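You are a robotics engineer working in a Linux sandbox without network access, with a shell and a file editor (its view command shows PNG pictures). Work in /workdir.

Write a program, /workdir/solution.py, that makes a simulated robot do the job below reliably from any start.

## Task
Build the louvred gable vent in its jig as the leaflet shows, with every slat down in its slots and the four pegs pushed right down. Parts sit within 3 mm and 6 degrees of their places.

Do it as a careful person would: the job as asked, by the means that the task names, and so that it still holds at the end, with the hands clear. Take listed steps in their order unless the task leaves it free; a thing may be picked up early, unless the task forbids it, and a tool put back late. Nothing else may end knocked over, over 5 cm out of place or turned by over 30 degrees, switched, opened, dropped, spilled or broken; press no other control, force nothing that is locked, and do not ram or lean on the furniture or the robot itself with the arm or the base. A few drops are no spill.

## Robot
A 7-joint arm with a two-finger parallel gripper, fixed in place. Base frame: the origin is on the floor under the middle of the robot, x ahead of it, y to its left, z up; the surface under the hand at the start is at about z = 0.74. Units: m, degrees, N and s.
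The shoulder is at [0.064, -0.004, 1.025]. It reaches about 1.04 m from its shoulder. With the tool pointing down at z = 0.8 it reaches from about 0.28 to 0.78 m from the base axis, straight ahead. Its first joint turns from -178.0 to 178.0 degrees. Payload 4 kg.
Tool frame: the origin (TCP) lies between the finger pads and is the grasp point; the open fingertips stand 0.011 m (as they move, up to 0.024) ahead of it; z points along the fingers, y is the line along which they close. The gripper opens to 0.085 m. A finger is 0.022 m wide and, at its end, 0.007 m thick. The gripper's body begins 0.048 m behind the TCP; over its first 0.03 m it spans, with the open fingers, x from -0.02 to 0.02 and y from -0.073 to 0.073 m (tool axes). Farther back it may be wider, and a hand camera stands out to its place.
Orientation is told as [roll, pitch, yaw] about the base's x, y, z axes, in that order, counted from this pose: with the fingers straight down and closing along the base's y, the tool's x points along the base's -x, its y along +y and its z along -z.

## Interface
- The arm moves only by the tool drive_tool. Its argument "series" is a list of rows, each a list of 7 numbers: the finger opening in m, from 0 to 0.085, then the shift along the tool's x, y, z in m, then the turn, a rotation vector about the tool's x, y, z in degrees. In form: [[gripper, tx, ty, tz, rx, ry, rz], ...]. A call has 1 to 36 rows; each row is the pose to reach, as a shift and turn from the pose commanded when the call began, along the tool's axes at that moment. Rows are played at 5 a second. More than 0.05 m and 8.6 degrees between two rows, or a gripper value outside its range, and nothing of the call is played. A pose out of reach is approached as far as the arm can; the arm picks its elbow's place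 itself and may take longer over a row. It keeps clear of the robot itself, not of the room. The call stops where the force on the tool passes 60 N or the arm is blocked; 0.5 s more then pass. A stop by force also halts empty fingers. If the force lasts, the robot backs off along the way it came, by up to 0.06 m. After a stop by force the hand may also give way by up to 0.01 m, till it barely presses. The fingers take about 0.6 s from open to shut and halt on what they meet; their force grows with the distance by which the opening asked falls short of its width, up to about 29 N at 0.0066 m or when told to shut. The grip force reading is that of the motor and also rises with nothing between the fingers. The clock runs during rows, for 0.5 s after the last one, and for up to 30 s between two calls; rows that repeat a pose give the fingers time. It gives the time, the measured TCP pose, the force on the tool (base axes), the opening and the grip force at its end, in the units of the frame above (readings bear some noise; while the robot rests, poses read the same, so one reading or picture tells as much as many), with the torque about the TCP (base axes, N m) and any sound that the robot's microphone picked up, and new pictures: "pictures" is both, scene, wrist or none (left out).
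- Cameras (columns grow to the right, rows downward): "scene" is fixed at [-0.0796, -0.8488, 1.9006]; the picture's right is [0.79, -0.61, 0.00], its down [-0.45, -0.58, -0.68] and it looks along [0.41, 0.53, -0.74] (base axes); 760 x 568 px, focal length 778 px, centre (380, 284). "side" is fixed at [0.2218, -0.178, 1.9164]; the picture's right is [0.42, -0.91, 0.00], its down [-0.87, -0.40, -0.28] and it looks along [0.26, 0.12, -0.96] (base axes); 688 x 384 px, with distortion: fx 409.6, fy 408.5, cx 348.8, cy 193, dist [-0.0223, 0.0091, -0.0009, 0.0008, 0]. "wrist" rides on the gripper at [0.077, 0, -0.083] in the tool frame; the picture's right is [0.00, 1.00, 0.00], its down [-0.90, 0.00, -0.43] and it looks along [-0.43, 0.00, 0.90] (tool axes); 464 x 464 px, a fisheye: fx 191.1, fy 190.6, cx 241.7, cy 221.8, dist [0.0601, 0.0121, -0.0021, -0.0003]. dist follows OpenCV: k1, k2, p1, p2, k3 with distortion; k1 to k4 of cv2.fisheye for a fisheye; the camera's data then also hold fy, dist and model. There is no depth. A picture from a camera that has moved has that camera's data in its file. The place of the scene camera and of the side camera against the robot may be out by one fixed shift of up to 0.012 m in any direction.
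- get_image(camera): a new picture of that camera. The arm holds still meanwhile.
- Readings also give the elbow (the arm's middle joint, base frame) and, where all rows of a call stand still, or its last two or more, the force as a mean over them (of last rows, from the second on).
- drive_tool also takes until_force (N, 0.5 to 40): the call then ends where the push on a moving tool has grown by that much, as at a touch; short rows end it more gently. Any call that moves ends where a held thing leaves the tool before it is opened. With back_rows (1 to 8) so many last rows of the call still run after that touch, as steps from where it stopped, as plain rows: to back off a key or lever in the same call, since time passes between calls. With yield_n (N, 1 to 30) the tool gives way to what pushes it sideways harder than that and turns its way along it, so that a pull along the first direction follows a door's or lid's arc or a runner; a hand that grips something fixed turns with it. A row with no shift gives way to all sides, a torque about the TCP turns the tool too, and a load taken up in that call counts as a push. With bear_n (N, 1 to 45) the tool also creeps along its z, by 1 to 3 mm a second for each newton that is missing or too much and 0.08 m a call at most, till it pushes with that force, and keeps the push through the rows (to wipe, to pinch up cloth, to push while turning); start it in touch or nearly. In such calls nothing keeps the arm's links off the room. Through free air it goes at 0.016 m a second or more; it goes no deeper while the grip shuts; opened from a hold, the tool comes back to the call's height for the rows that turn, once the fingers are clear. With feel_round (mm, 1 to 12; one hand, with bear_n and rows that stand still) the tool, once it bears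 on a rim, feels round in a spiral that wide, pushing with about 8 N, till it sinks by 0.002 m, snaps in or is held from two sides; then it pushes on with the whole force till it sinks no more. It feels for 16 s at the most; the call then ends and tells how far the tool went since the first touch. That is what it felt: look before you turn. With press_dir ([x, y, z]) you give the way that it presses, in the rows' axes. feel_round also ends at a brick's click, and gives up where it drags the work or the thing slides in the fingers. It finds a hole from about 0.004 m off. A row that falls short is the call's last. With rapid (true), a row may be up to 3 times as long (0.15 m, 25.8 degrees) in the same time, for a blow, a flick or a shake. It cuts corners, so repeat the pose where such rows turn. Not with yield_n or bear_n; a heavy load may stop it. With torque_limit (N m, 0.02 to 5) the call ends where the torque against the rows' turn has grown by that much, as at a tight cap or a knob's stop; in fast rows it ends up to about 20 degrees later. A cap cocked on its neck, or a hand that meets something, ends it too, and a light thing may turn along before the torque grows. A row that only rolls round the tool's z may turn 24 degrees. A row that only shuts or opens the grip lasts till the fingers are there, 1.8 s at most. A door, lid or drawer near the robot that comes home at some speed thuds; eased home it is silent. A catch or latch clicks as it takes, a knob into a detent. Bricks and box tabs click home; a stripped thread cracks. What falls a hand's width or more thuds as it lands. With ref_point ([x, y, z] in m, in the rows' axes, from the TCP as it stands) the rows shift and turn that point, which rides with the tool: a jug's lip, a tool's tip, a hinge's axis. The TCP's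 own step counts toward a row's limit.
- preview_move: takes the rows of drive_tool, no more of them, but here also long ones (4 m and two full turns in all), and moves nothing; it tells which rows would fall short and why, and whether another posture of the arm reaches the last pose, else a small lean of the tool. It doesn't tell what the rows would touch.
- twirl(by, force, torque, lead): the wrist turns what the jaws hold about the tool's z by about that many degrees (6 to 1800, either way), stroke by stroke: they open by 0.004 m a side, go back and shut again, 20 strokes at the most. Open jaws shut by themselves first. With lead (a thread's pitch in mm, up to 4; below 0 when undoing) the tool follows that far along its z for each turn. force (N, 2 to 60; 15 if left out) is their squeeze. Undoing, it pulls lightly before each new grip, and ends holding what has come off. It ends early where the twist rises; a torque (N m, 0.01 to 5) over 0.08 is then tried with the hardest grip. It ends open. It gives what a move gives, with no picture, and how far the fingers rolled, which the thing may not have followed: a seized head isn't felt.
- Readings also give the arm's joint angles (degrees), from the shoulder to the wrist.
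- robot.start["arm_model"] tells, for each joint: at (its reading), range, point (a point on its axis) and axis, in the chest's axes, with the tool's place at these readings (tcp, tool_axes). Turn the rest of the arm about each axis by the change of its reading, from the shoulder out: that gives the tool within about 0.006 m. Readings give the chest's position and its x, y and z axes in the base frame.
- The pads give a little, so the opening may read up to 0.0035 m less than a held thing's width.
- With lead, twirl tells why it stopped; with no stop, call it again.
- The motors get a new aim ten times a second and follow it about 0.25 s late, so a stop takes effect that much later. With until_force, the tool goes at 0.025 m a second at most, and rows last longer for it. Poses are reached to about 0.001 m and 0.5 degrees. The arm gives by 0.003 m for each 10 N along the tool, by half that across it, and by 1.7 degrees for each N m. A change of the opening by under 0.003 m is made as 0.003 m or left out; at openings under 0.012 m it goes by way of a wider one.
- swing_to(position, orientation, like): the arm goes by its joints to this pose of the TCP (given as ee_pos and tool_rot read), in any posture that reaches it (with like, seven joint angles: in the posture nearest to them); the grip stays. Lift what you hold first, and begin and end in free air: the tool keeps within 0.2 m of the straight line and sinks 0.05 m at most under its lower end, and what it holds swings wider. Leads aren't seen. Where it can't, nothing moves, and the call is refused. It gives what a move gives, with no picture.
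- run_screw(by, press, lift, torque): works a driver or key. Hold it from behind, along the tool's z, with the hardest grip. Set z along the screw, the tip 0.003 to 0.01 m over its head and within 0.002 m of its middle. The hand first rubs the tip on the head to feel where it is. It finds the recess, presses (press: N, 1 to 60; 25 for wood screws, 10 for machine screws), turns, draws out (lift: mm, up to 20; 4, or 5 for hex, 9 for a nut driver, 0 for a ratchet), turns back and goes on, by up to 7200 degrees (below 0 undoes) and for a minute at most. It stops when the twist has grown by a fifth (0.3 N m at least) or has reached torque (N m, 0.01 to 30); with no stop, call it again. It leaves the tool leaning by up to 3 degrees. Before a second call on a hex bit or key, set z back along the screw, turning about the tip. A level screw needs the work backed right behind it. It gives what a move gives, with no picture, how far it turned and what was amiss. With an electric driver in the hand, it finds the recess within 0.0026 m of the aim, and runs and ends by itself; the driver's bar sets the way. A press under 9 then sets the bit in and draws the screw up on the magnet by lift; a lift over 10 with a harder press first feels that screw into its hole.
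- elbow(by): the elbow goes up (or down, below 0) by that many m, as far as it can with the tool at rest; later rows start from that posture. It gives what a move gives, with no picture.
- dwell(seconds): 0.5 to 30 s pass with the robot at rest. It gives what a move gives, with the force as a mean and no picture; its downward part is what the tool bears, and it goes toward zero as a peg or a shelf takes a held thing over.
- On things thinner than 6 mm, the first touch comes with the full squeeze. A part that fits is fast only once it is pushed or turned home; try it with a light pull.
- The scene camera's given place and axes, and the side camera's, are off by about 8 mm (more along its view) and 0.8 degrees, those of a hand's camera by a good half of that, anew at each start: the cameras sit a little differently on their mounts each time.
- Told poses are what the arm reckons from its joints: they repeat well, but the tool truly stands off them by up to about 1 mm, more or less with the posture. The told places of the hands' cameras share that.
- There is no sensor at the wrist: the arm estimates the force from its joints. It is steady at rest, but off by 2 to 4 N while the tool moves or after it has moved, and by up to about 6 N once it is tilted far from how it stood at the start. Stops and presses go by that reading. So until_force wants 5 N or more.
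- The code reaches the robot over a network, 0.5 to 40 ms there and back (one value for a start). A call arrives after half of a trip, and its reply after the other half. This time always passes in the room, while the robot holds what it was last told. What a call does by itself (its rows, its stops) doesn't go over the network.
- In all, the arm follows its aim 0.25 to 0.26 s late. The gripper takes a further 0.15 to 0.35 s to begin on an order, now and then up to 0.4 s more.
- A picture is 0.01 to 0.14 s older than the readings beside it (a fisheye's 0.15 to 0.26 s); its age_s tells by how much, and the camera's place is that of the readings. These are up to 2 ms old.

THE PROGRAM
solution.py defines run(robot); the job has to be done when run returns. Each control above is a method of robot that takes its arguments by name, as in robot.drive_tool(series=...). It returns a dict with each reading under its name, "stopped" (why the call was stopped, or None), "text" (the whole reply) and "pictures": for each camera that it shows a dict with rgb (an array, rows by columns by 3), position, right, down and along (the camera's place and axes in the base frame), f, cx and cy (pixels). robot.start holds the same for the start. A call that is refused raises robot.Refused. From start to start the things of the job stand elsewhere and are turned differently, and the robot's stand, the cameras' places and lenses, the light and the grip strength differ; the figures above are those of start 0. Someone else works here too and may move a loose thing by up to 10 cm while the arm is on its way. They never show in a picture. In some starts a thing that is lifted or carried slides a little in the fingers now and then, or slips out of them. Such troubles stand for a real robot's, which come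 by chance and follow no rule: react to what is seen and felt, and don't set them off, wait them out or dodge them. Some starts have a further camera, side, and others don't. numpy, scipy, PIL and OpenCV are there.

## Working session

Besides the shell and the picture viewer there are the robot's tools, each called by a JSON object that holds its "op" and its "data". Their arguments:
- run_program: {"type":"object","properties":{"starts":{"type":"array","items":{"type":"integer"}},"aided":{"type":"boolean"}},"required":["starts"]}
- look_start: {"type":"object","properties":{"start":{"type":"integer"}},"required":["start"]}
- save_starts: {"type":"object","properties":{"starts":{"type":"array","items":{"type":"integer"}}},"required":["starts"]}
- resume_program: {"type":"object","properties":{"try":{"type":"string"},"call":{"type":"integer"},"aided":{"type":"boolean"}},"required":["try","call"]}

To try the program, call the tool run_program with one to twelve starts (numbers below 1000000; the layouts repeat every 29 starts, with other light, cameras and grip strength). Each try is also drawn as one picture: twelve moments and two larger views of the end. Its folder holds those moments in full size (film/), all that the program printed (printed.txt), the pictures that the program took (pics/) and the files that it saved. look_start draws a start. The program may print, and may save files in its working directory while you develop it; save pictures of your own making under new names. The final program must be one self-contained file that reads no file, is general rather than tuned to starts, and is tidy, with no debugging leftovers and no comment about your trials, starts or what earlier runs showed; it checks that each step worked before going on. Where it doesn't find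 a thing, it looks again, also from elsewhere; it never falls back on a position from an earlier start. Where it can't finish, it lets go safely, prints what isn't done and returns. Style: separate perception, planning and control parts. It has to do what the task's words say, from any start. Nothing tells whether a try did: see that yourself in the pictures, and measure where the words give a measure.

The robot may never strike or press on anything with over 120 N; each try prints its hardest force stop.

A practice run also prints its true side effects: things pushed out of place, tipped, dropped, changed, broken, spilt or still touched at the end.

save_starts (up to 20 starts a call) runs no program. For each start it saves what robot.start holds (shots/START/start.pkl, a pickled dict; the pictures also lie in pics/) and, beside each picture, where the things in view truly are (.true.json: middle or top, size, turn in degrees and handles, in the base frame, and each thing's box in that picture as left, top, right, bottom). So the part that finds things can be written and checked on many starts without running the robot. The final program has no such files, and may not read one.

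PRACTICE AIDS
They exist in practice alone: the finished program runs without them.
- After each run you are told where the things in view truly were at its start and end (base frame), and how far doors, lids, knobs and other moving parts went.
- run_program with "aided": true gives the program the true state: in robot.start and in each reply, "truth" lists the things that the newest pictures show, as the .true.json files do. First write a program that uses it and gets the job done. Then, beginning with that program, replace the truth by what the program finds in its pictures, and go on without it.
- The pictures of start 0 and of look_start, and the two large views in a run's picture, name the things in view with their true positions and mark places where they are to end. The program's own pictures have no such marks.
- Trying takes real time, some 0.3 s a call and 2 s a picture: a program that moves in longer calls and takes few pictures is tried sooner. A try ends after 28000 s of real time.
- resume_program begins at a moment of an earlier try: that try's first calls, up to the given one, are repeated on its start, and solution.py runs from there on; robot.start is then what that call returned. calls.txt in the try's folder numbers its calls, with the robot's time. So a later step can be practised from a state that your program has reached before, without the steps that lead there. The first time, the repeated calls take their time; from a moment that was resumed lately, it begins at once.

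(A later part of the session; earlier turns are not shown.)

```bash
cd /workdir; wc -l src/*; cat dev/build.py; cat src/00*.py src/10*.py src/20*.py
```

```text
  103 src/00_head.py
  296 src/10_models.py
  354 src/20_perception.py
  230 src/25_finding.py
  108 src/30_planning.py
  201 src/35_plans.py
   83 src/40_control.py
  281 src/50_job.py
 1656 total
import glob,sys
def source(): return ''.join(open(f).read() for f in sorted(glob.glob('/workdir/src/*.py'))).rstrip()+'\n'
if __name__=='__main__':
    s=source(); open('/workdir/dev/sol.py','w').write(s)
    extra=''.join('\n\n'+open(f'/workdir/dev/{n}.py').read() for n in sys.argv[1:])
    open('/workdir/solution.py','w').write(s+extra)
"""Builds the louvred gable vent in its jig.

The file has five parts: geometry helpers, models of the kit, perception (edge fits in pictures of
the wrist camera), planning (kinematics, clearances, grasps), and control (arm moves and the job).
Lengths are in metres and angles in degrees, except in the part drawings, which are in millimetres.
"""
import collections
import contextlib
import copy
import functools
import itertools

import cv2
import numpy as np
from scipy.spatial import cKDTree
from scipy.spatial.transform import Rotation

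# ----------------------------------------------------------------------------------------------
# Geometry
# ----------------------------------------------------------------------------------------------

MM = 0.001
X, Y, Z = np.eye(3)
TOOL_DOWN = np.diag([-1.0, 1.0, -1.0, 1.0])


def shift(x=0.0, y=0.0, z=0.0):
    """The 4x4 pose of a pure shift."""
    pose = np.eye(4)
    pose[:3, 3] = x, y, z
    return pose


def turn(vector):
    """The 4x4 pose of a pure turn, given as a rotation vector in degrees."""
    pose = np.eye(4)
    angle = float(np.linalg.norm(vector))
    if angle > 1e-9:
        x, y, z = np.asarray(vector) / angle
        cross = np.array([[0, -z, y], [z, 0, -x], [-y, x, 0]])
        angle = np.radians(angle)
        pose[:3, :3] += np.sin(angle) * cross + (1 - np.cos(angle)) * cross @ cross
    return pose


def turn_about(vector, pivot):
    return shift(*pivot) @ turn(vector) @ shift(*-np.asarray(pivot))


def inverse(pose):
    result = np.eye(4)
    result[:3, :3] = pose[:3, :3].T
    result[:3, 3] = -pose[:3, :3].T @ pose[:3, 3]
    return result


def apply(pose, points):
    return np.asarray(points) @ pose[:3, :3].T + pose[:3, 3]


def rotation_vector(pose):
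    return Rotation.from_matrix(pose[:3, :3]).as_rotvec(degrees=True)


def angle_between(first, second):
    return float(np.linalg.norm(rotation_vector(inverse(first) @ second)))


def distance_between(first, second):
    return float(np.linalg.norm(first[:3, 3] - second[:3, 3]))


def blend(first, second, share):
    """The pose that lies the given share of the way from the first to the second."""
    step = inverse(first) @ second
    return first @ shift(*step[:3, 3] * share) @ turn(rotation_vector(step) * share)


def unit(vectors):
    return vectors / np.maximum(np.linalg.norm(vectors, axis=-1, keepdims=True), 1e-12)


def heading(vector):
    return float(np.degrees(np.arctan2(vector[1], vector[0])))


def pose_from_axes(position, x_axis, y_axis, z_axis):
    pose = shift(*position)
    pose[:3, :3] = Rotation.from_matrix(np.column_stack([x_axis, y_axis, z_axis])).as_matrix()
    return pose


def tool_pose(reading):
    """The pose of the tool in a reading of the robot."""
    pose = shift(*reading["ee_pos"])
    pose[:3, :3] = Rotation.from_euler("xyz", reading["tool_rot"], degrees=True).as_matrix()
    return pose @ TOOL_DOWN


def tool_angles(pose):
    return Rotation.from_matrix((pose @ TOOL_DOWN)[:3, :3]).as_euler("xyz", degrees=True)


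# ----------------------------------------------------------------------------------------------
# Models of the kit and of the hand
# ----------------------------------------------------------------------------------------------

TABLE_Z = 0.74
BOARD = 12.0            # thickness of the jig's board
JAMB_Y, RAIL_X = 77.0, 140.0    # places of jambs and rails, from the middle of the jig
SLOT_XS = -5.25 + 38.0 * (np.arange(6) - 2.5)     # where the slots cross a jamb's half height
SLOT_UP = unit(X + Z)   # the way out of a slot
HOLE = 6.4              # radius of the peg holes

# Spreads of what is known before a fit: shifts (m) and turns (degrees) along the parent's axes.
LYING = (0.02, 0.02, 0.0001, 0.01, 0.01, 10)
LEANING = (0.01, 0.01, 0.01, 10, 10, 10)
IN_RACK = (0.003, 0.003, 0.0002, 0.1, 0.1, 2)
IN_HOLE = (0.003, 0.003, 0.0002, 1, 1, 1)
SEATED = (0.0004, 0.0004, 0.00005, 0.01, 0.01, 0.15)
RELEASED = (0.002, 0.002, 0.002, 1, 1, 1)
MOUNTED = (0.01, 0.01, 0.01, 0.7, 0.7, 0.7)
PINCHED = (0.0003, 0.0001, 0.0001, 0.1, 0.1, 0.1)
SLIDDEN = (0.005, 0.0002, 0.005, 0.3, 5, 0.15)


def prism_edges(outline, axis, low, high):
    """Edges (start, end, normal, other normal) of an outline drawn out along an axis."""
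    def point(corner, height):
        return np.roll([height, corner[0], corner[1]], axis).astype(float)

    corners = np.array(outline, float)
    following = np.roll(corners, -1, axis=0)
    if np.sum(corners[:, 0] * following[:, 1] - corners[:, 1] * following[:, 0]) < 0:
        return prism_edges(outline[::-1], axis, low, high)
    normals = [unit(point((dy, -dx), 0)) for dx, dy in following - corners]
    along, edges = np.eye(3)[axis], []
    for k, (start, end) in enumerate(zip(corners, following)):
        edges += [(point(start, low), point(end, low), normals[k], -along),
                  (point(start, high), point(end, high), normals[k], along),
                  (point(start, low), point(start, high), normals[k], normals[k - 1])]
    return edges


def box_edges(low, high):
    outline = [(low[0], low[1]), (high[0], low[1]), (high[0], high[1]), (low[0], high[1])]
    return prism_edges(outline, 2, low[2], high[2])


def rim_edges(centre, radius, face, solid=False):
    """Short edges round a hole in a face, or round the end of a solid rod."""
    edges = []
    for angle in np.radians(np.arange(0, 360, 22.5)):
        out = np.cos(angle) * X + np.sin(angle) * Y
        middle, step = np.add(centre, radius * out), 0.1 * np.cross(Z, out)
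        edges.append((middle - step, middle + step, face, out if solid else face))
    return edges


def both_ends(low, high):
    """A box and its mirror image in x."""
    return [(low, high), ((-high[0], low[1], low[2]), (-low[0], high[1], high[2]))]


def box_frame(low, high):
    """Points along the twelve edges of a box."""
    steps = [np.linspace(a, b, 2 + int((b - a) / 0.012)) for a, b in zip(low, high)]
    grid = np.array(list(itertools.product(*steps)))
    return grid[np.sum((grid == low) | (grid == high), axis=1) >= 2]


def box_pieces(low, high):
    """The corners of the short pieces into which a box is cut to draw it through a fisheye."""
    cuts = [np.linspace(a, b, 2 + int((b - a) / 0.06)) for a, b in zip(low, high)]
    spans = itertools.product(*(zip(cut, cut[1:]) for cut in cuts))
    return [list(itertools.product(*span)) for span in spans]


class Shape:
    """A rigid thing as sampled edges, which pictures show, and boxes, which hide and collide."""

    def __init__(self, name, edges, boxes, spacing=3.0, lathe=(), colour="wood"):
        self.name, self.colour = name, colour
        self.lathe = np.array(lathe) * MM       # heights and radii, if it is round about z
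        self.boxes = np.array(boxes, float) * MM
        self.low, self.high = self.boxes[:, 0].min(axis=0), self.boxes[:, 1].max(axis=0)
        self.size = self.high - self.low
        self.corners = np.array(list(itertools.product(*zip(self.low, self.high))))
        rows = []
        for number, (start, end, normal, other) in enumerate(edges):
            length = np.linalg.norm(end - start)
            count = max(1, int((length - 3) / spacing))
            for place in np.linspace(2.5, length - 2.5, count) if count > 1 else [length / 2]:
                tangent = (end - start) / length
                rows.append([*(start + place * tangent) * MM, *tangent, *normal, *other, number])
        self.samples = np.array(rows).reshape(-1, 13)
        self.shell = np.vstack([box_frame(low, high) for low, high in self.boxes] + [self.boxes.mean(axis=1)])
        self.pieces = np.vstack([box_pieces(low, high) for low, high in self.boxes])

    def samples_from(self, eye):
        """Rows of point, tangent, two face normals and edge number, as seen from a point."""
        if not len(self.lathe):
            return self.samples
        front, rows = unit(eye * [1, 1, 0]), [self.samples]
        heights = np.arange(self.low[2] + 0.0015, self.high[2] - 0.003, 0.003)
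        radii = np.interp(heights, *self.lathe.T)
        lean = min(0.9, radii.max() / max(np.linalg.norm(eye[:2]), 1e-6))
        for side in (-1, 1):
            out = side * np.sqrt(1 - lean ** 2) * np.cross(Z, front) + lean * front
            rows += [[*(radius * out + height * Z), *Z, *front, *front, 100 + side]
                     for height, radius in zip(heights, radii)]
        return np.vstack(rows)


def jamb_shape(name, side):
    """A jamb, notches up, with its slots in the face that looks along side * y."""
    outline = [(-25, -164), (-25, 164), (25, 164), (25, 152.35), (0, 152.35), (0, 127.65),
               (25, 127.65), (25, -127.65), (0, -127.65), (0, -152.35), (25, -152.35), (25, -164)]
    edges = [edge for edge in prism_edges(outline, 1, -12, 12)
             if not np.allclose((edge[0] + edge[1]) / 2, (0, 12 * side, 25))]
    face, across, last = side * Y, np.cross(Y, SLOT_UP), -127.65
    for x in SLOT_XS:
        lip, middle = x + 16.3, np.array([x, 12 * side, 0])
        edges += [(np.array([last, 12 * side, 25]), np.array([lip, 12 * side, 25]), Z, face),
                  (np.array([lip, 4 * side, 25]), np.array([lip, 12 * side, 25]), Z, across),
                  (np.array([lip, 4 * side, 25]), np.array([lip + 15, 4 * side, 25]), Z, face)]
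        for wall in (-4.25 * across, 4.25 * across):
            edges.append((middle + wall - 25 * SLOT_UP, middle + wall + 20 * SLOT_UP, face, face))
        last = lip + 18
    for x in (-RAIL_X, RAIL_X):
        edges += rim_edges((x, 0, 0), HOLE - 0.2, Z) + rim_edges((x, 0, -25), HOLE - 0.2, -Z)
    boxes = [((-164, -12, -25), (164, 12, 0)), ((-127.65, -12, -25), (127.65, 12, 25))]
    return Shape(name, edges, boxes + both_ends((152.35, -12, -25), (164, 12, 25)), colour="red")


def rail_shape():
    outline = [(25, -100.6), (25, 100.6), (-25, 100.6), (-25, 89.5), (0.5, 89.5), (0.5, 64.3),
               (-25, 64.3), (-25, -64.3), (0.5, -64.3), (0.5, -89.5), (-25, -89.5), (-25, -100.6)]
    edges = prism_edges(outline, 1, -11.92, 11.92)
    for x in (-JAMB_Y, JAMB_Y):
        edges += rim_edges((x, 0, 25), HOLE + 0.1, Z) + rim_edges((x, 0, 0.5), HOLE + 0.1, -Z)
    boxes = [((-100.6, -12, 0.5), (100.6, 12, 25)), ((-64.3, -12, -25), (64.3, 12, 25))]
    return Shape("rail", edges, boxes + both_ends((89.5, -12, -25), (100.6, 12, 25)))


def strip_shape():
    edges = box_edges((-157.8, -15.85, -7.5), (157.8, 15.85, 7.5))
    for x, side in itertools.product((-RAIL_X, RAIL_X), (-1, 1)):
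        edges += rim_edges((x, 0, 7.5 * side), HOLE + 0.1, side * Z)
    return Shape("cover strip", edges, [((-158, -16, -7.5), (158, 16, 7.5))])


def slat_shape():
    outline = [(-27.6, -69), (-27.6, 69), (-24.6, 71.7), (24.6, 71.7), (27.6, 69), (27.6, -69),
               (24.6, -71.7), (-24.6, -71.7)]
    boxes = [((-69, -4, -28), (69, 4, 28)), ((-72, -4, -25), (72, 4, 25))]
    return Shape("slat", prism_edges(outline, 1, -3.7, 3.7), boxes)


def peg_shape():
    """A peg with its pointed end down."""
    edges = rim_edges((0, 0, 42.2), 5.3, Z, solid=True) + rim_edges((0, 0, -42.5), 3, -Z, solid=True)
    boxes = [((-4.2, -4.2, -37), (4.2, 4.2, 42.5)), ((-6, -0.5, -31), (6, 0.5, 41)),
             ((-0.5, -6, -31), (0.5, 6, 41)), ((-2.1, -2.1, -42.5), (2.1, 2.1, -37))]
    return Shape("peg", edges, boxes, lathe=[(-42.5, 3), (-31, 6), (42.5, 6)])


def block_shape(name, size, spacing=3.0):
    half = np.array(size) / 2
    return Shape(name, box_edges(-half, half), [(-half, half)], spacing)


def jig_shape():
    """The board with its four pockets; the origin is on the table under its middle."""
    board = ((-181.7, -105.8, 0), (181.7, 105.8, BOARD))
    edges, boxes = [edge for edge in box_edges(*board) if edge[0][2] + edge[1][2] > BOARD], [board]
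    top = BOARD + 13.7
    for y in (-JAMB_Y, JAMB_Y):
        outline = [(153.2, y - 24.8), (179.8, y - 24.8), (179.8, y + 24.8), (153.2, y + 24.8),
                   (153.2, y + 12.65), (164.65, y + 12.65), (164.65, y - 12.65), (153.2, y - 12.65)]
        for end in (-1, 1):
            pocket = prism_edges([(end * a, b) for a, b in outline], 2, BOARD, top)
            edges += [edge for edge in pocket if edge[0][2] + edge[1][2] > 2 * BOARD]
        boxes += (both_ends((153.2, y - 24.8, BOARD), (179.8, y - 12.65, top))
                  + both_ends((153.2, y + 12.65, BOARD), (179.8, y + 24.8, top))
                  + both_ends((164.65, y - 24.8, BOARD), (179.8, y + 24.8, top)))
    return Shape("jig", edges, boxes)


def fingertip(opening):
    """How far the fingertips stand ahead of the TCP."""
    return float(np.sqrt(0.0572 ** 2 - (opening / 2 - 0.005) ** 2) - 0.0335)


def hand_boxes(opening):
    """Boxes that hold the fingers, the gripper's body and the wrist, in the tool frame."""
    half, tip = opening / 2 / MM, fingertip(opening) / MM
    finger = [((-11.5, half, tip - 14), (11.5, half + 7.5, tip)),
              ((-11.5, half, tip - 39), (11.5, half + 14, tip - 14)),
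              ((-16, half + 1, tip - 46), (16, half + 25, tip - 36)),
              ((-20, half * 0.75, -62), (20, half + 33, tip - 44))]
    mirrored = [((low[0], -high[1], low[2]), (high[0], -low[1], high[2])) for low, high in finger]
    body = [((-20, -66 - half / 6, -95), (20, 66 + half / 6, -54)),
            ((-38, -43, -150), (38, 43, -64)), ((-48, -48, -340), (48, 48, -150))]
    return finger + mirrored + body


@functools.lru_cache(maxsize=None)
def hand_shape(opening):
    camera = [((55, -25, -125), (102, 25, -72)), ((35, -48, -210), (100, 48, -125))]
    return Shape("hand", [], hand_boxes(opening) + camera)


CAMERA_MOUNT = pose_from_axes((0.07633, -0.0003, -0.08384), Y, (-0.9025, 0, -0.4307),
                              (-0.4307, 0, 0.9025))

JIG, RAIL, STRIP, SLAT, PEG = jig_shape(), rail_shape(), strip_shape(), slat_shape(), peg_shape()
BACK_JAMB, FRONT_JAMB = jamb_shape("back jamb", -1), jamb_shape("front jamb", 1)
SMALL = SLAT, PEG       # parts that the camera can't place well while they are in the hand
PEG_BLOCK = block_shape("peg block", (148, 40, 32))
SLAT_RACK = block_shape("slat rack", (90, 214, 26))
LEAFLET = block_shape("leaflet", (420, 297, 1), spacing=12.0)
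LEAFLET_LEAN = shift(z=0.004) @ turn(58 * X) @ shift(y=0.1485)     # from the middle of its foot
BACK_SEAT = shift(0, JAMB_Y * MM, (BOARD + 25) * MM)


class Body:
    """A thing at a pose: in the base frame, or in the tool frame while it is held."""

    def __init__(self, shape, pose, freedom=LYING, held=False):
< truncated lines 346-492 >
...     hull = cv2.convexHull(np.round(points).astype(np.int32))
            cv2.fillConvexPoly(mask, hull, 0)
        return cv2.erode(mask, np.ones((5, 5), np.uint8))

    def colours(self):
        """How much each pixel looks like wood of any kind, and like red wood, from 0 to 1."""
        red, green, blue = np.moveaxis(self.logs - self.eye.cast, -1, 0)
        glare = 0.1 * np.clip((self.logs[..., 0] - np.log(245)) * 12, 0, 1)
        levels = {"wood": red - blue + glare - 0.1, "red": red - green + glare - 0.24}
        return {name: np.clip(level / 0.1, 0, 1).astype(np.float32) for name, level in levels.items()}

    def silhouette(self, bodies):
        mask = np.zeros(self.area.shape, np.uint8)
        for body in bodies:
            for corners in self.pixels(apply(self.pose_of(body), body.shape.pieces)):
                cv2.fillConvexPoly(mask, cv2.convexHull(np.round(corners).astype(np.int32)), 1)
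        return mask

    def look_up(self, image, pixels, method=cv2.INTER_LINEAR):
        grid = pixels.astype(np.float32)
        if grid.ndim == 2:
            return self.look_up(image, grid[:, None], method)[:, 0] if len(grid) else image[:0, 0]
        return cv2.remap(image, grid[..., 0], grid[..., 1], method)

    def edge_peaks(self, pixels, normals):
        """Offsets along the normals at which edges show, and their strengths from 0 to 1."""
        line = pixels[:, None] + PROFILE[:, None] * normals[:, None]
        aside = normals[:, None, ::-1] * [-0.8, 0.8]
        profile = sum(self.look_up(self.toned, line + k * aside, cv2.INTER_CUBIC) for k in (-1, 0, 1)) / 3
        slope = np.linalg.norm(profile[:, 2:] - profile[:, :-2], axis=2)
        before, here, after = slope[:, :-2], slope[:, 1:-1], slope[:, 2:]
        offsets = PROFILE[2:-2] + 0.25 * (before - after) / np.minimum(before - 2 * here + after, -1e-6)
        grain = 1.0 + 0.22 * np.sqrt(np.maximum(profile[:, 2:-2].mean(axis=2), 0))
        excess = np.maximum(here / grain - 1, 0) * ((here > before) & (here >= after))
        return offsets, excess / (excess + 3)


class Sighting:
    """The edge samples of a body that a view can show, and where they fall in it."""

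    def __init__(self, view, body, others, reach):
        pose, eye = view.pose_of(body), view.camera[:3, 3]
        local_eye = apply(inverse(pose), eye)
        rows = body.shape.samples_from(local_eye)
        rays = unit(local_eye - rows[:, :3])
        facing = np.maximum(np.sum(rays * rows[:, 6:9], axis=1), np.sum(rays * rows[:, 9:12], axis=1))
        rows = rows[(facing > 0.12) & (np.linalg.norm(local_eye - rows[:, :3], axis=1) < reach)]
        points = apply(pose, rows[:, :3])
        keep = view.look_up(view.area, view.pixels(points), cv2.INTER_NEAREST) > 0
        for other in others:
            if keep.any() and lies_between(view.pose_of(other), other.shape, points[keep], eye):
                back = inverse(view.pose_of(other))
                keep[keep] = ~hidden_by(other.shape.boxes, apply(back, points[keep]), apply(back, eye))
        self.body, self.rows, self.points = body, rows[keep], points[keep]
        self.pixels = view.pixels(self.points)
        step = view.pixels(self.points + MM * self.rows[:, 3:6] @ pose[:3, :3].T) - self.pixels
        self.normals = unit(step)[:, ::-1] * [-1, 1]
        self.weights = np.minimum(1, np.linalg.norm(step, axis=1))
        self.crowded = np.zeros(len(self.points), bool)

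    def match(self, view, window):
        """Offsets of the likeliest edges within about a window of pixels, and their strengths."""
        if not len(self.pixels):
            return np.zeros(0), np.zeros(0)
        offsets, strengths = view.edge_peaks(self.pixels, self.normals)
        chances = strengths * np.exp(-0.5 * (offsets / window) ** 2)
        best = np.arange(len(chances)), chances.argmax(axis=1)
        return offsets[best], strengths[best] * (chances[best] > 1e-3)


def lies_between(pose, shape, points, eye):
    """A quick test whether a shape can stand between some points and the eye at all."""
    corners = apply(pose, shape.corners)
    low, high = corners.min(axis=0), corners.max(axis=0)
    if eye[2] > high[2] > points[:, 2].min():
        share = np.maximum(high[2] - points[:, 2:], 0) / np.maximum(eye[2] - points[:, 2:], 1e-6)
        span = np.vstack([points, points + share * (eye - points)])
    else:
        span = np.vstack([points, eye])
    return bool((span.min(axis=0) < high).all() and (span.max(axis=0) > low).all()
                and points[:, 2].min() < high[2])


def mark_crowded(sightings):
    """Marks samples with a parallel edge so near in the picture that the two run together."""
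    pixels, normals, points = (np.vstack([getattr(s, key) for s in sightings])
                               for key in ("pixels", "normals", "points"))
    edges = np.concatenate([s.rows[:, 12] + 1000 * k for k, s in enumerate(sightings)])
    a, b = cKDTree(pixels).query_pairs(4.0, output_type="ndarray").T
    gap = np.abs(np.sum((pixels[a] - pixels[b]) * normals[a], axis=1))
    close = ((edges[a] != edges[b]) & (np.abs(np.sum(normals[a] * normals[b], axis=1)) > 0.97)
             & (gap < 3) & (gap > 0.25))
    crowded = np.zeros(len(pixels), bool)
    crowded[a[close]] = crowded[b[close]] = True
    for sighting, marks in zip(sightings, np.split(crowded, np.cumsum([len(s.pixels) for s in sightings]))):
        sighting.crowded = marks


class Unknown:
    """A pose that a fit may change, by a shift and a turn about a pivot in its parent's frame."""

    def __init__(self, owner, spread, attribute="pose", pivot=None, expected=None):
        self.owner, self.attribute = owner, attribute
        self.expected = getattr(owner, attribute).copy() if expected is None else expected
        self.pivot = self.expected[:3, 3].copy() if pivot is None else np.asarray(pivot, float)
        self.stiffness = 1 / np.square(spread)

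    def change(self):
        """The shift and turn that lead from the expected pose to the present one."""
        motion = getattr(self.owner, self.attribute) @ inverse(self.expected)
        return np.r_[apply(motion, self.pivot) - self.pivot, rotation_vector(motion)]

    def step(self, twist):
        motion = shift(*twist[:3]) @ turn_about(twist[3:], self.pivot)
        setattr(self.owner, self.attribute, motion @ getattr(self.owner, self.attribute))

    def jacobian(self, parent, points, gradients):
        """Pixel offsets per unit of twist, for points that ride with this pose."""
        local, pull = apply(inverse(parent), points), gradients @ parent[:3, :3]
        return np.hstack([pull, np.radians(np.cross(local - self.pivot, pull))])


def fit(views, unknowns, shown, others=(), windows=(4, 3, 2, 1.5, 1, 0.8), reach=0.6):
    """Moves the unknown poses till the edges of the shown bodies lie on edges in the views."""
    slots = {id(u.owner): (slice(6 * k, 6 * k + 6), u) for k, u in enumerate(unknowns)}
    everything = list(shown) + [body for body in others if body not in shown]
    for window in windows:
        stiffness = np.concatenate([u.stiffness for u in unknowns])
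        matrix = np.diag(stiffness)
        vector = -stiffness * np.concatenate([u.change() for u in unknowns])
        for view in views:
            sightings = [Sighting(view, body, everything, reach) for body in shown]
            mark_crowded(sightings)
            for seen in sightings:
                offsets, strengths = seen.match(view, window)
                weights = strengths * seen.weights / (1 + (offsets / (0.6 * window)) ** 2)
                weights *= np.where(seen.crowded, 0.5 if window > 1.5 else 0.05, 1) * 4 / window ** 2
                gradients = np.column_stack([
                    np.sum((view.pixels(seen.points + 1e-4 * axis) - seen.pixels) * seen.normals, axis=1)
                    for axis in (X, Y, Z)]) / 1e-4
                movers = [(seen.body, view.tool if seen.body.held else np.eye(4), 1), (view.eye, view.tool, -1)]
                if not seen.body.held:
                    movers.append((view, view.told_tool, -1))
                jacobian = np.zeros((len(offsets), len(vector)))
                for owner, parent, sign in movers:
                    if id(owner) in slots:
                        columns, unknown = slots[id(owner)]
                        jacobian[:, columns] = sign * unknown.jacobian(parent, seen.points, gradients)
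                matrix += jacobian.T @ (jacobian * weights[:, None])
                vector += jacobian.T @ (weights * offsets)
        for unknown, twist in zip(unknowns, np.linalg.solve(matrix, vector).reshape(-1, 6)):
            unknown.step(twist)
    return np.sqrt(np.diag(np.linalg.inv(matrix))).reshape(-1, 6)


def slack_of(view, spread=0.0003):
    """The small error of the told tool pose in one view, as an unknown."""
    return Unknown(view, [spread] * 3 + [spread * 150] * 3, "slack", (0, 0, 0), np.eye(4))


def edge_support(views, body, others=(), reach=0.6, within=1.0):
    """How well edges in the views bear out a body, both along and across its length: 0 to 1."""
    found, sought = np.zeros(2), np.zeros(2)
    length = np.argmax(body.shape.size)
    for view in views:
        seen = Sighting(view, body, [body, *others], reach)
        offsets, strengths = seen.match(view, within)
        upward = view.pose_of(body)[2, :3]
        on_top = np.maximum(seen.rows[:, 6:9] @ upward, seen.rows[:, 9:12] @ upward) > 0.5
        weights = seen.weights * np.where(on_top, 1, 0.3)
        across = (np.abs(seen.rows[:, 3 + length]) < 0.9).astype(int)
        hits = np.minimum(1, 2.5 * strengths) * (np.abs(offsets) < within)
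        found += np.bincount(across, weights * hits, 2)
        sought += np.bincount(across, weights, 2)
    return float(np.sqrt(np.prod((found + 0.6) / (sought + 2))))


def colour_support(views, body, others=()):
    """How well a body's colour fills its outline in the views, and ends there: 0 to 1."""
    found, sought = np.zeros(2), np.zeros(2)
    for view in views:
        inside, level = view.silhouette([body]), view.colours[body.shape.colour]
        near, far = (cv2.dilate(inside, np.ones((size, size), np.uint8)) for size in (3, 9))
        around = (far > near) & (cv2.dilate(view.silhouette(others), np.ones((3, 3), np.uint8)) == 0)
        for k, (mask, value) in enumerate(((inside > 0, level), (around, 1 - level))):
            mask &= view.area > 0
            found[k] += value[mask].sum()
            sought[k] += mask.sum()
    fill, rim = (found + [0, 10]) / (sought + [30, 10])
    return float(fill * (1 + rim) / 2)


def overlap(views, bodies, colour):
    """Pixels of a colour within the outline of some bodies, less those of other colours."""
    total = 0.0
    for view in views:
        levels = view.colours[colour][(view.silhouette(bodies) & view.area) > 0]
        total += 2 * levels.sum() - len(levels)
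    return total


def climb(score, steps, halvings=3):
    """The numbers, starting from zeros, at which a score is highest; by steps that shrink."""
    steps = np.diag(np.asarray(steps, float))
    place = np.zeros(len(steps))
    best = score(place)
    for _ in range(halvings + 1):
        for _ in range(6):
            before = best
            for step in np.vstack([steps, -steps]):
                value = score(place + step)
                if value > best:
                    best, place = value, place + step
            if best == before:
                break
        steps /= 2
    score(place)
    return place


class PlaneMap:
    """Edges and one colour of several views, laid over each other on a level plane."""

    def __init__(self, views, colour, height, middle, radius, cell):
        self.middle, self.cell = np.asarray(middle[:2]), cell
        steps = np.arange(-int(radius / cell), int(radius / cell) + 1) * cell
        xs, ys = np.meshgrid(steps + middle[0], steps + middle[1])
        points = np.stack([xs, ys, np.full_like(xs, height)], axis=-1)
        total, weight = np.zeros(xs.shape + (3,), np.float32), np.full(xs.shape, 1e-6, np.float32)
        for view in views:
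            pixels = view.pixels(points)
            rays = points - view.camera[:3, 3]
            lengths = np.linalg.norm(rays, axis=-1)
            share = view.look_up(view.area, pixels, cv2.INTER_NEAREST) * (rays[..., 2] / lengths ** 2) ** 4
            logs = view.look_up(view.logs, pixels)
            dx, dy = (cv2.Sobel(logs, cv2.CV_32F, *order) / 8 for order in ((1, 0), (0, 1)))
            stretch = np.sum(dx * dx - dy * dy, axis=-1), np.sum(2 * dx * dy, axis=-1)
            size = np.hypot(*stretch) + 1e-9
            slope = np.sqrt(size) * lengths / (view.focal[0] * cell)
            strength = slope / (slope + 0.1) / size
            layers = stretch[0] * strength, stretch[1] * strength, view.look_up(view.colours[colour], pixels)
            total += np.stack(layers, -1) * share[..., None]
            weight += share
        self.layers = total / weight[..., None]

    def rectangles(self, length, width, count):
        """The likeliest places (x, y, heading) of a rectangle of the map's colour."""
        size = len(self.layers)
        long, wide = length / self.cell, width / self.cell
        best, best_angle = np.zeros((size, size), np.float32), np.zeros((size, size), np.float32)
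        for angle in np.linspace(0, 180, int(long * 0.8), endpoint=False):
            double = np.radians(2 * angle)
            ends = self.layers[..., 0] * np.cos(double) + self.layers[..., 1] * np.sin(double)
            spin = cv2.getRotationMatrix2D(((size - 1) / 2,) * 2, angle, 1)
            ends, fill = (cv2.warpAffine(layer.astype(np.float32), spin, (size, size))
                          for layer in (ends, self.layers[..., 2]))
            score = cv2.blur(fill, (odd(long - 2), odd(wide - 2))) ** 4
            for layer, dx, dy in ((cv2.blur(-ends, (odd(long - 2), 1)), 0, wide / 2),
                                  (cv2.blur(ends, (1, odd(wide - 2))), long / 2, 0),
                                  (1.2 - cv2.blur(fill, (3, odd(wide - 2))), long / 2 + 2.5, 0)):
                layer = np.sqrt(np.maximum(layer, 0.02))
                for sign in (-1, 1):
                    score *= cv2.warpAffine(layer, np.float32([[1, 0, sign * dx], [0, 1, sign * dy]]), (size, size))
            score = cv2.warpAffine(score, spin, (size, size), flags=cv2.INTER_LINEAR | cv2.WARP_INVERSE_MAP)
            best_angle[score > best] = angle
            best = np.maximum(best, score)
        rows, columns = np.nonzero((best == cv2.dilate(best, np.ones((7, 7), np.uint8))) & (best > 0.002))
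        order = np.argsort(-best[rows, columns])[:count]
        return [(*(self.middle + (np.array([c, r]) - (size - 1) / 2) * self.cell), float(best_angle[r, c]))
                for r, c in zip(rows[order], columns[order])]


def odd(number):
    return max(1, int(number) // 2 * 2 + 1)
```

```bash
cd /workdir; cat src/25*.py src/30*.py
```

```text
def views_of(views, bodies, count):
    """The views in which some bodies show largest."""
    sizes = [int((view.silhouette(bodies) & view.area).sum()) for view in views]
    return [views[k] for k in np.argsort(sizes)[::-1][:count] if sizes[k] > 100]


def credit(views, bodies, others):
    """How well the views bear out a group of bodies, by edges and by colour: 0 to 1."""
    edges = np.mean([edge_support(views, body, [*bodies, *others]) for body in bodies])
    return float(edges * colour_support(views, bodies[0], [*bodies[1:], *others]))


def settle(views, group, frame, others):
    """A group of bodies fitted to the views from a rough frame, as (credit, bodies)."""
    bodies = placed(group, frame)
    fit(views, [Unknown(body, body.freedom) for body in bodies], bodies, others, (3, 2, 1.5, 1))
    bodies[0].holder = group[0].holder
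    room = clearance(bodies[0], [other for other in others if other is not group[0].holder], 0.01)
    return credit(views, bodies, others) * (room > -0.002), bodies


def onto_colour(views, group, frame):
    """The frame nearby in which a group of bodies covers the most of its colour."""
    def moved(step):
        return frame @ shift(*step[:2]) @ turn(step[2] * Z)

    colour = group[0].shape.colour
    return moved(climb(lambda step: overlap(views, placed(group, moved(step)), colour), (0.008, 0.004, 2), 2))


def find_group(views, group, middle, radius, others, tries=6):
    """The likeliest place of a group of bodies on the table, as (credit, bodies)."""
    main, found = group[0], [(0.0, [])]
    size = np.ptp(apply(main.pose, main.shape.corners), axis=0)[:2]
    plan = PlaneMap(views, main.shape.colour, TABLE_Z + main.highest, middle, radius, min(0.004, size.min() / 5))
    frames = [on_table(x, y, angle + 90 * (size[1] > size[0]))
              for x, y, angle in plan.rectangles(size.max(), size.min(), 5 * tries)]
    frames = [frame for frame in frames if clearance(placed(group, frame)[0], others, 0.01) > -0.005]
    turns = {SLAT_RACK: range(0, 360, 45), STRIP: [0], SLAT: [0]}.get(main.shape, [0, 180])
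    for frame in frames[:tries]:
        near = views_of(views, placed(group, frame), 3)
        for angle in turns if near else ():
            start = frame @ turn(angle * Z)
            found += [settle(near, group, rough, others) for rough in (start, onto_colour(near, group, start))]
        if max(score for score, _ in found) > 0.7:
            break
    return max(found, key=lambda result: result[0])


def find_part(views, part, middle, radius, others):
    """A single part, as (credit, bodies): where it last stood, or standing or fallen elsewhere."""
    near = views_of(views, [part], 4)
    found = [settle(near, [part], shift(*step * part.pose[:3, 0]), others) for step in (0, -0.007, 0.007)]
    attitudes = ([] if part.shape in SMALL else [UPRIGHT]) + FALLEN[part.shape]
    for attitude in attitudes:
        if max(score for score, _ in found) < 0.65:
            score, bodies = find_group(views, [resting(part.shape, attitude)], middle, radius, others)
            found.append((score if attitude is UPRIGHT else score - 0.15, bodies))
    return max(found, key=lambda result: result[0])


def align_jig(views, frame, eye=None):
    """The jig and its jamb, moved from a rough frame onto their colours; with them the eye."""
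    def score(step):
        bodies[:] = placed(JIG_GROUP, frame @ shift(*step[:2]) @ turn(step[2] * Z))
        if eye:
            eye.pose = shift(*step[3:]) @ CAMERA_MOUNT
        return overlap(views, bodies, "wood") + overlap(views, bodies[1:], "red")

    bodies = []
    climb(score, (0.008, 0.008, 2) + (0.008,) * (3 if eye else 0))
    return bodies


def find_jig(views, middle, radius):
    """The rough frame of the jig, from the red jamb that stands on its board; or None."""
    best, found = 0.75, None
    for x, y, angle in PlaneMap(views, "red", TABLE_Z + 0.055, middle, radius, 0.004).rectangles(0.328, 0.024, 6):
        for frame in (on_table(x, y, angle + flip) @ shift(y=-JAMB_Y * MM) for flip in (0, 180)):
            near = views_of(views, placed(JIG_GROUP, frame), 2)
            jig, jamb = align_jig(near, frame)
            score = np.sqrt(colour_support(near, jig, [jamb]) * colour_support(near, jamb))
            if score > best:
                best, found = score, jig.pose
    return found


def calibrate(views, frame, eye):
    """Fits the jig, its jamb and the camera's place on the hand to views from several sides."""
    bodies = align_jig(views[:3], frame, eye)
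    unknowns = [Unknown(body, LYING) for body in bodies] + [Unknown(eye, MOUNTED, expected=CAMERA_MOUNT)]
    fit(views[:3], unknowns, bodies, windows=(5, 4, 3, 2, 1.5))
    fit(views, unknowns, bodies, windows=(3, 2, 1.5))
    fit(views, unknowns + [slack_of(view) for view in views], bodies, windows=(1.5, 1, 1, 0.8, 0.8))
    return bodies


def find_leaflet(views, jig):
    """The leaflet that leans behind the jig, from its outline."""
    rows = LEAFLET.samples[(LEAFLET.samples[:, 2] > 0) & (LEAFLET.samples[:, 5] == 0)][::3]
    sides = np.equal.outer(rows[:, 12], np.unique(rows[:, 12]))
    grid = list(itertools.product(np.arange(-0.2, 0.2, 0.012), np.arange(0.1, 0.28, 0.008)))
    poses = np.array([[jig.pose @ shift(x, y) @ turn(angle * Z) @ LEAFLET_LEAN for x, y in grid]
                      for angle in range(-18, 19, 2)])
    found, sought = np.zeros((2, *poses.shape[:2], sides.shape[1]))
    for view in views:
        grey = cv2.GaussianBlur(view.logs.mean(axis=2), (0, 0), 1.5)
        slopes = np.dstack([cv2.Sobel(grey, cv2.CV_32F, *order) / 8 for order in ((1, 0), (0, 1))])
        for k, batch in enumerate(poses):
            pixels, ahead = (view.pixels(np.einsum("nij,kj->nki", batch[:, :3, :3], local) + batch[:, None, :3, 3])
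                             for local in (rows[:, :3], rows[:, :3] + MM * rows[:, 3:6]))
            normals = unit(ahead - pixels)[..., ::-1] * [-1, 1]
            across = np.abs(np.sum(view.look_up(slopes, pixels) * normals, axis=-1))
            inside = view.look_up(view.area, pixels, cv2.INTER_NEAREST).astype(float)
            found[k] += (inside * across / (across + 0.02)) @ sides
            sought[k] += inside @ sides
    scores = np.prod(found / (sought + 2) + 0.1, axis=-1)
    return Body(LEAFLET, poses[np.unravel_index(scores.argmax(), scores.shape)])


def in_hand(view, part, hold, others):
    """A part that the fingers have just shut on, as a held body; the pads centre and square it."""
    error = inverse(view.tool) @ part.pose @ hold
    pose = shift(error[0, 3], 0, error[2, 3]) @ turn(rotation_vector(error)[1] * Y) @ inverse(hold)
    held = Body(part.shape, pose, held=True)
    if part.shape not in SMALL:
        fit([view], [Unknown(held, PINCHED)], [held], others, (3, 2, 1.5, 1, 1))
    return held


def locate_held(view, held, others):
    """Fits a held part, which may have slid down or swivelled between the pads."""
    def attempt(drop, pitch):
        start = shift(*-drop * view.tool[2, :3] * [1, 0, 1]) @ turn_about(pitch * Y, pad) @ held.pose
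        body = Body(held.shape, start, held=True)
        fit([view], [Unknown(body, SLIDDEN, pivot=pad, expected=held.pose)], [body], others, (4, 3, 2, 1.5, 1))
        return edge_support([view], body, others) - drop - abs(pitch) / 500, body.pose

    pad = (0, 0, fingertip(view.opening) - 0.008)
    starts = itertools.product((0, 0.006, 0.012), (0, -2, 2, -4.5, 4.5, -8, 8))
    held.pose = max((attempt(*start) for start in starts), key=lambda found: found[0])[1]


class Bench:
    """What is known about the things on the table."""

    SUPPORT = {SLAT_RACK: 0.6, PEG_BLOCK: 0.65, SLAT: 0.55, PEG: 0.4}   # needed for things with faint edges

    def __init__(self):
        self.jig = None
        self.fixtures, self.seated, self.loose = [], [], []
        self.missing = [placed(group, on_table(0, 0, 0)) for group in KIT]      # as they last stood
        self.vacated = []       # frames on the table from which parts have been taken

    def bodies(self, *without):
        return [body for body in self.fixtures + self.seated + self.loose if body not in without]

    def parts(self, shape):
        return [body for body in self.loose if body.shape is shape]

    def near(self, middle):
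        return [body for body in self.loose if np.linalg.norm((body.centre - middle)[:2]) < 0.15]

    def group_of(self, body):
        return [body] + [other for other in self.loose if other.holder is body]

    def pick(self, part):
        self.loose.remove(part)
        if not part.holder and not part.astray:
            self.vacated.append(on_table(*part.centre[:2], heading(part.pose[:3, 0])))

    def stray(self, part, there):
        """Takes in a part that has left the hand untimely; one that isn't there is to be looked for."""
        part.astray = True
        if there:
            self.loose.append(part)
        else:
            self.missing.append([part])

    def find_jig(self, views, close, frame, eye):
        """Takes in the jig and the leaflet, if the close views bear the jig out."""
        jig, jamb = calibrate(close, frame, eye)
        if credit(close, [jig, jamb], []) > 0.55:
            self.jig, self.seated = jig, [jamb]
            self.fixtures = [jig, find_leaflet(views + close, jig)]
        return self.jig is not None

    def confirm(self, views, body):
        """Fits a loose body afresh; tells whether it still is where it was."""
        fitted = Body(body.shape, body.pose)
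        fit(views, [Unknown(fitted, body.freedom)], [fitted], self.bodies(body), (3, 2, 1.5, 1, 1))
        there = edge_support(views, fitted, self.bodies(body)) > self.SUPPORT.get(body.shape, 0.75)
        if there:
            motion = fitted.pose @ inverse(body.pose)
            for member in self.group_of(body):
                member.pose = motion @ member.pose
        return there

    def review(self, views, middle):
        """Counts the loose bodies about a place as missing, unless the views bear them out."""
        for body in self.near(middle):
            if body in self.loose and not self.confirm(views, body):
                group = self.group_of(body)
                self.loose = [other for other in self.loose if other not in group]
                self.missing.append(group)

    def search(self, views, middle, radius):
        """Looks for all that is missing; tells whether all has been found."""
        for group in list(self.missing):
            main = group[0]
            if main.shape in FALLEN:
                score, bodies = find_part(views, main, middle, radius, self.bodies())
            else:
                frame = on_table(*main.centre[:2], heading(main.pose[:3, 0]))
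                score, bodies = find_group(views, placed(group, inverse(frame)), middle, radius, self.bodies())
            if score > 0.45:
                bodies[0].astray = main.astray
                for body in bodies[1:]:
                    body.holder = bodies[0]
                self.loose += bodies
                self.missing.remove(group)
        return not self.missing

    def sight(self, view, subject, spread):
        """Fits a held or released part together with the work in the jig; tells its support."""
        unknowns = [Unknown(subject, spread), slack_of(view, 0.0005)] + [Unknown(body, SEATED) for body in self.seated]
        fit([view], unknowns, [subject, self.jig, *self.seated], self.loose, (4, 3, 2, 1.5, 1, 1), 0.35)
        return edge_support([view], subject, self.bodies())


# ----------------------------------------------------------------------------------------------
# Planning
# ----------------------------------------------------------------------------------------------

WIDE = 0.085            # the widest opening
RELEASE = 0.007         # how much the fingers open to let go of a part


class Kinematics:
    """The arm's joints and poses, for postures with the elbow straight up."""

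    def __init__(self, start):
        model, chest = start["arm_model"], np.array(start["chest position"])
        self.at, self.limits = np.array(model["at"]), np.array(model["range"])
        self.points, self.axes = np.array(model["point"]) + chest, unit(np.array(model["axis"]))
        self.tool = pose_from_axes(np.array(model["tcp"]) + chest, *model["tool_axes"])
        links = self.links(np.zeros(7))
        upright = np.array([apply(link, point) for link, point in zip(links, self.points)])
        self.upright_tool = links[-1] @ self.tool
        self.shoulder = np.array([*upright[0, :2], upright[1, 2]])
        self.upper_arm, self.forearm = upright[3, 2] - upright[1, 2], upright[5, 2] - upright[3, 2]
        self.hand, self.offset = self.upright_tool[2, 3] - upright[5, 2], upright[5, 1] - upright[0, 1]

    def links(self, joints):
        motions = [turn_about(axis * change, point)
                   for axis, point, change in zip(self.axes, self.points, joints - self.at)]
        return list(itertools.accumulate(motions, np.matmul))

    def pose(self, joints):
        return self.links(joints)[-1] @ self.tool

    def joints(self, pose):
        """The joint angles for a tool pose, or None if it isn't well within reach."""
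        wrist = apply(pose, -self.hand * Z) - self.shoulder
        out = np.sqrt(max(wrist[0] ** 2 + wrist[1] ** 2 - self.offset ** 2, 1e-6))
        bend = (out ** 2 + wrist[2] ** 2 - self.upper_arm ** 2 - self.forearm ** 2) / (2 * self.upper_arm * self.forearm)
        if abs(bend) >= 1:
            return None
        elbow = np.arccos(bend)
        swing = heading(wrist) - heading((out, self.offset))
        lean = np.degrees(np.arctan2(out, wrist[2])
                          - np.arctan2(self.forearm * np.sin(elbow), self.upper_arm + self.forearm * bend))
        rest = inverse(turn(swing * Z) @ turn((lean + np.degrees(elbow)) * Y)) @ pose @ inverse(self.upright_tool)
        fifth, sixth, seventh = Rotation.from_matrix(rest[:3, :3]).as_euler("ZYZ", degrees=True)
        joints = np.array([swing, lean, 0, np.degrees(elbow), -fifth, sixth, -seventh])
        room = np.minimum(joints - self.limits[:, 0], self.limits[:, 1] - joints)
        return joints if (room > (5, 5, 0, 3, 45, 5, 8)).all() and joints[3] > 15 and sixth > 10 else None

    def strain(self, pose):
        """How awkward a pose is for the arm: 0 if easy, infinite if out of reach."""
        joints = self.joints(pose)
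        if joints is None:
            return np.inf
        return max(0, 30 - joints[3]) / 20 + max(0, 25 - joints[5]) / 15 + max(0, abs(joints[6]) - 140) / 25


def hand_at(pose, opening):
    return Body(hand_shape(round(opening, 3)), pose)


def raised(pose, by):
    return shift(z=by) @ pose


def route(kinematics, start, goal, opening, load, obstacles, margin=0.02):
    """Tool poses that lead up from the start, over everything, and down to the goal; or None."""
    def movers(pose):
        return [hand_at(pose, opening)] + ([Body(load.shape, pose @ load.pose)] if load else [])

    def room(pose):
        return min(min(clearance(body, obstacles, margin), body.lowest - TABLE_Z) for body in movers(pose))

    def lifted(pose, height):
        """The pose lifted to a height, and drawn in towards the arm as far as that needs."""
        inward = unit((kinematics.shoulder - pose[:3, 3]) * [1, 1, 0])
        rise = max(0.0, height - min(body.lowest for body in movers(pose)))
        for pull in np.arange(0, rise / 2 + 0.011, 0.005):
            joints = kinematics.joints(shift(*pull * inward + rise * Z) @ pose)
            if joints is not None:
                return joints
        return None

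    for height in TABLE_Z + np.array([0.115, 0.15, 0.19, 0.24, 0.3, 0.1, 0.085, 0.07]):
        first, last = lifted(start, height), lifted(goal, height)
        if first is None or last is None:
            continue
        count = 2 + int(np.max(np.abs(last - first) / [2.5, 2.5, 5, 4, 6, 6, 6]))
        poses = [kinematics.pose(joints) for joints in np.linspace(first, last, count)]
        if all(room(pose) > margin - 1e-6 for pose in poses):
            return [pose for pose in poses if min(distance_between(pose, end) + angle_between(pose, end) * MM
                                                  for end in (start, goal)) > 0.004] + [goal]
    return None


def fingers_at(point, pitch, opening, corner=0.0):
    """The tool pose with the fingertips at a point, or with their lower corner there.

    The fingers close along y. The camera is towards x, and they point that way by the pitch.
    """
    return shift(*point) @ turn(-pitch * Y) @ turn(180 * X) @ shift(corner * (pitch > 0), 0, -fingertip(opening))


def viewpoint(position, bearing, pitch=0.0):
    """The tool pose that puts the camera at a position, on the side of the tool given by a bearing."""
    attitude = turn(bearing * Z) @ turn(-pitch * Y) @ turn(180 * X)
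    return shift(*position) @ attitude @ shift(*-CAMERA_MOUNT[:3, 3])
```

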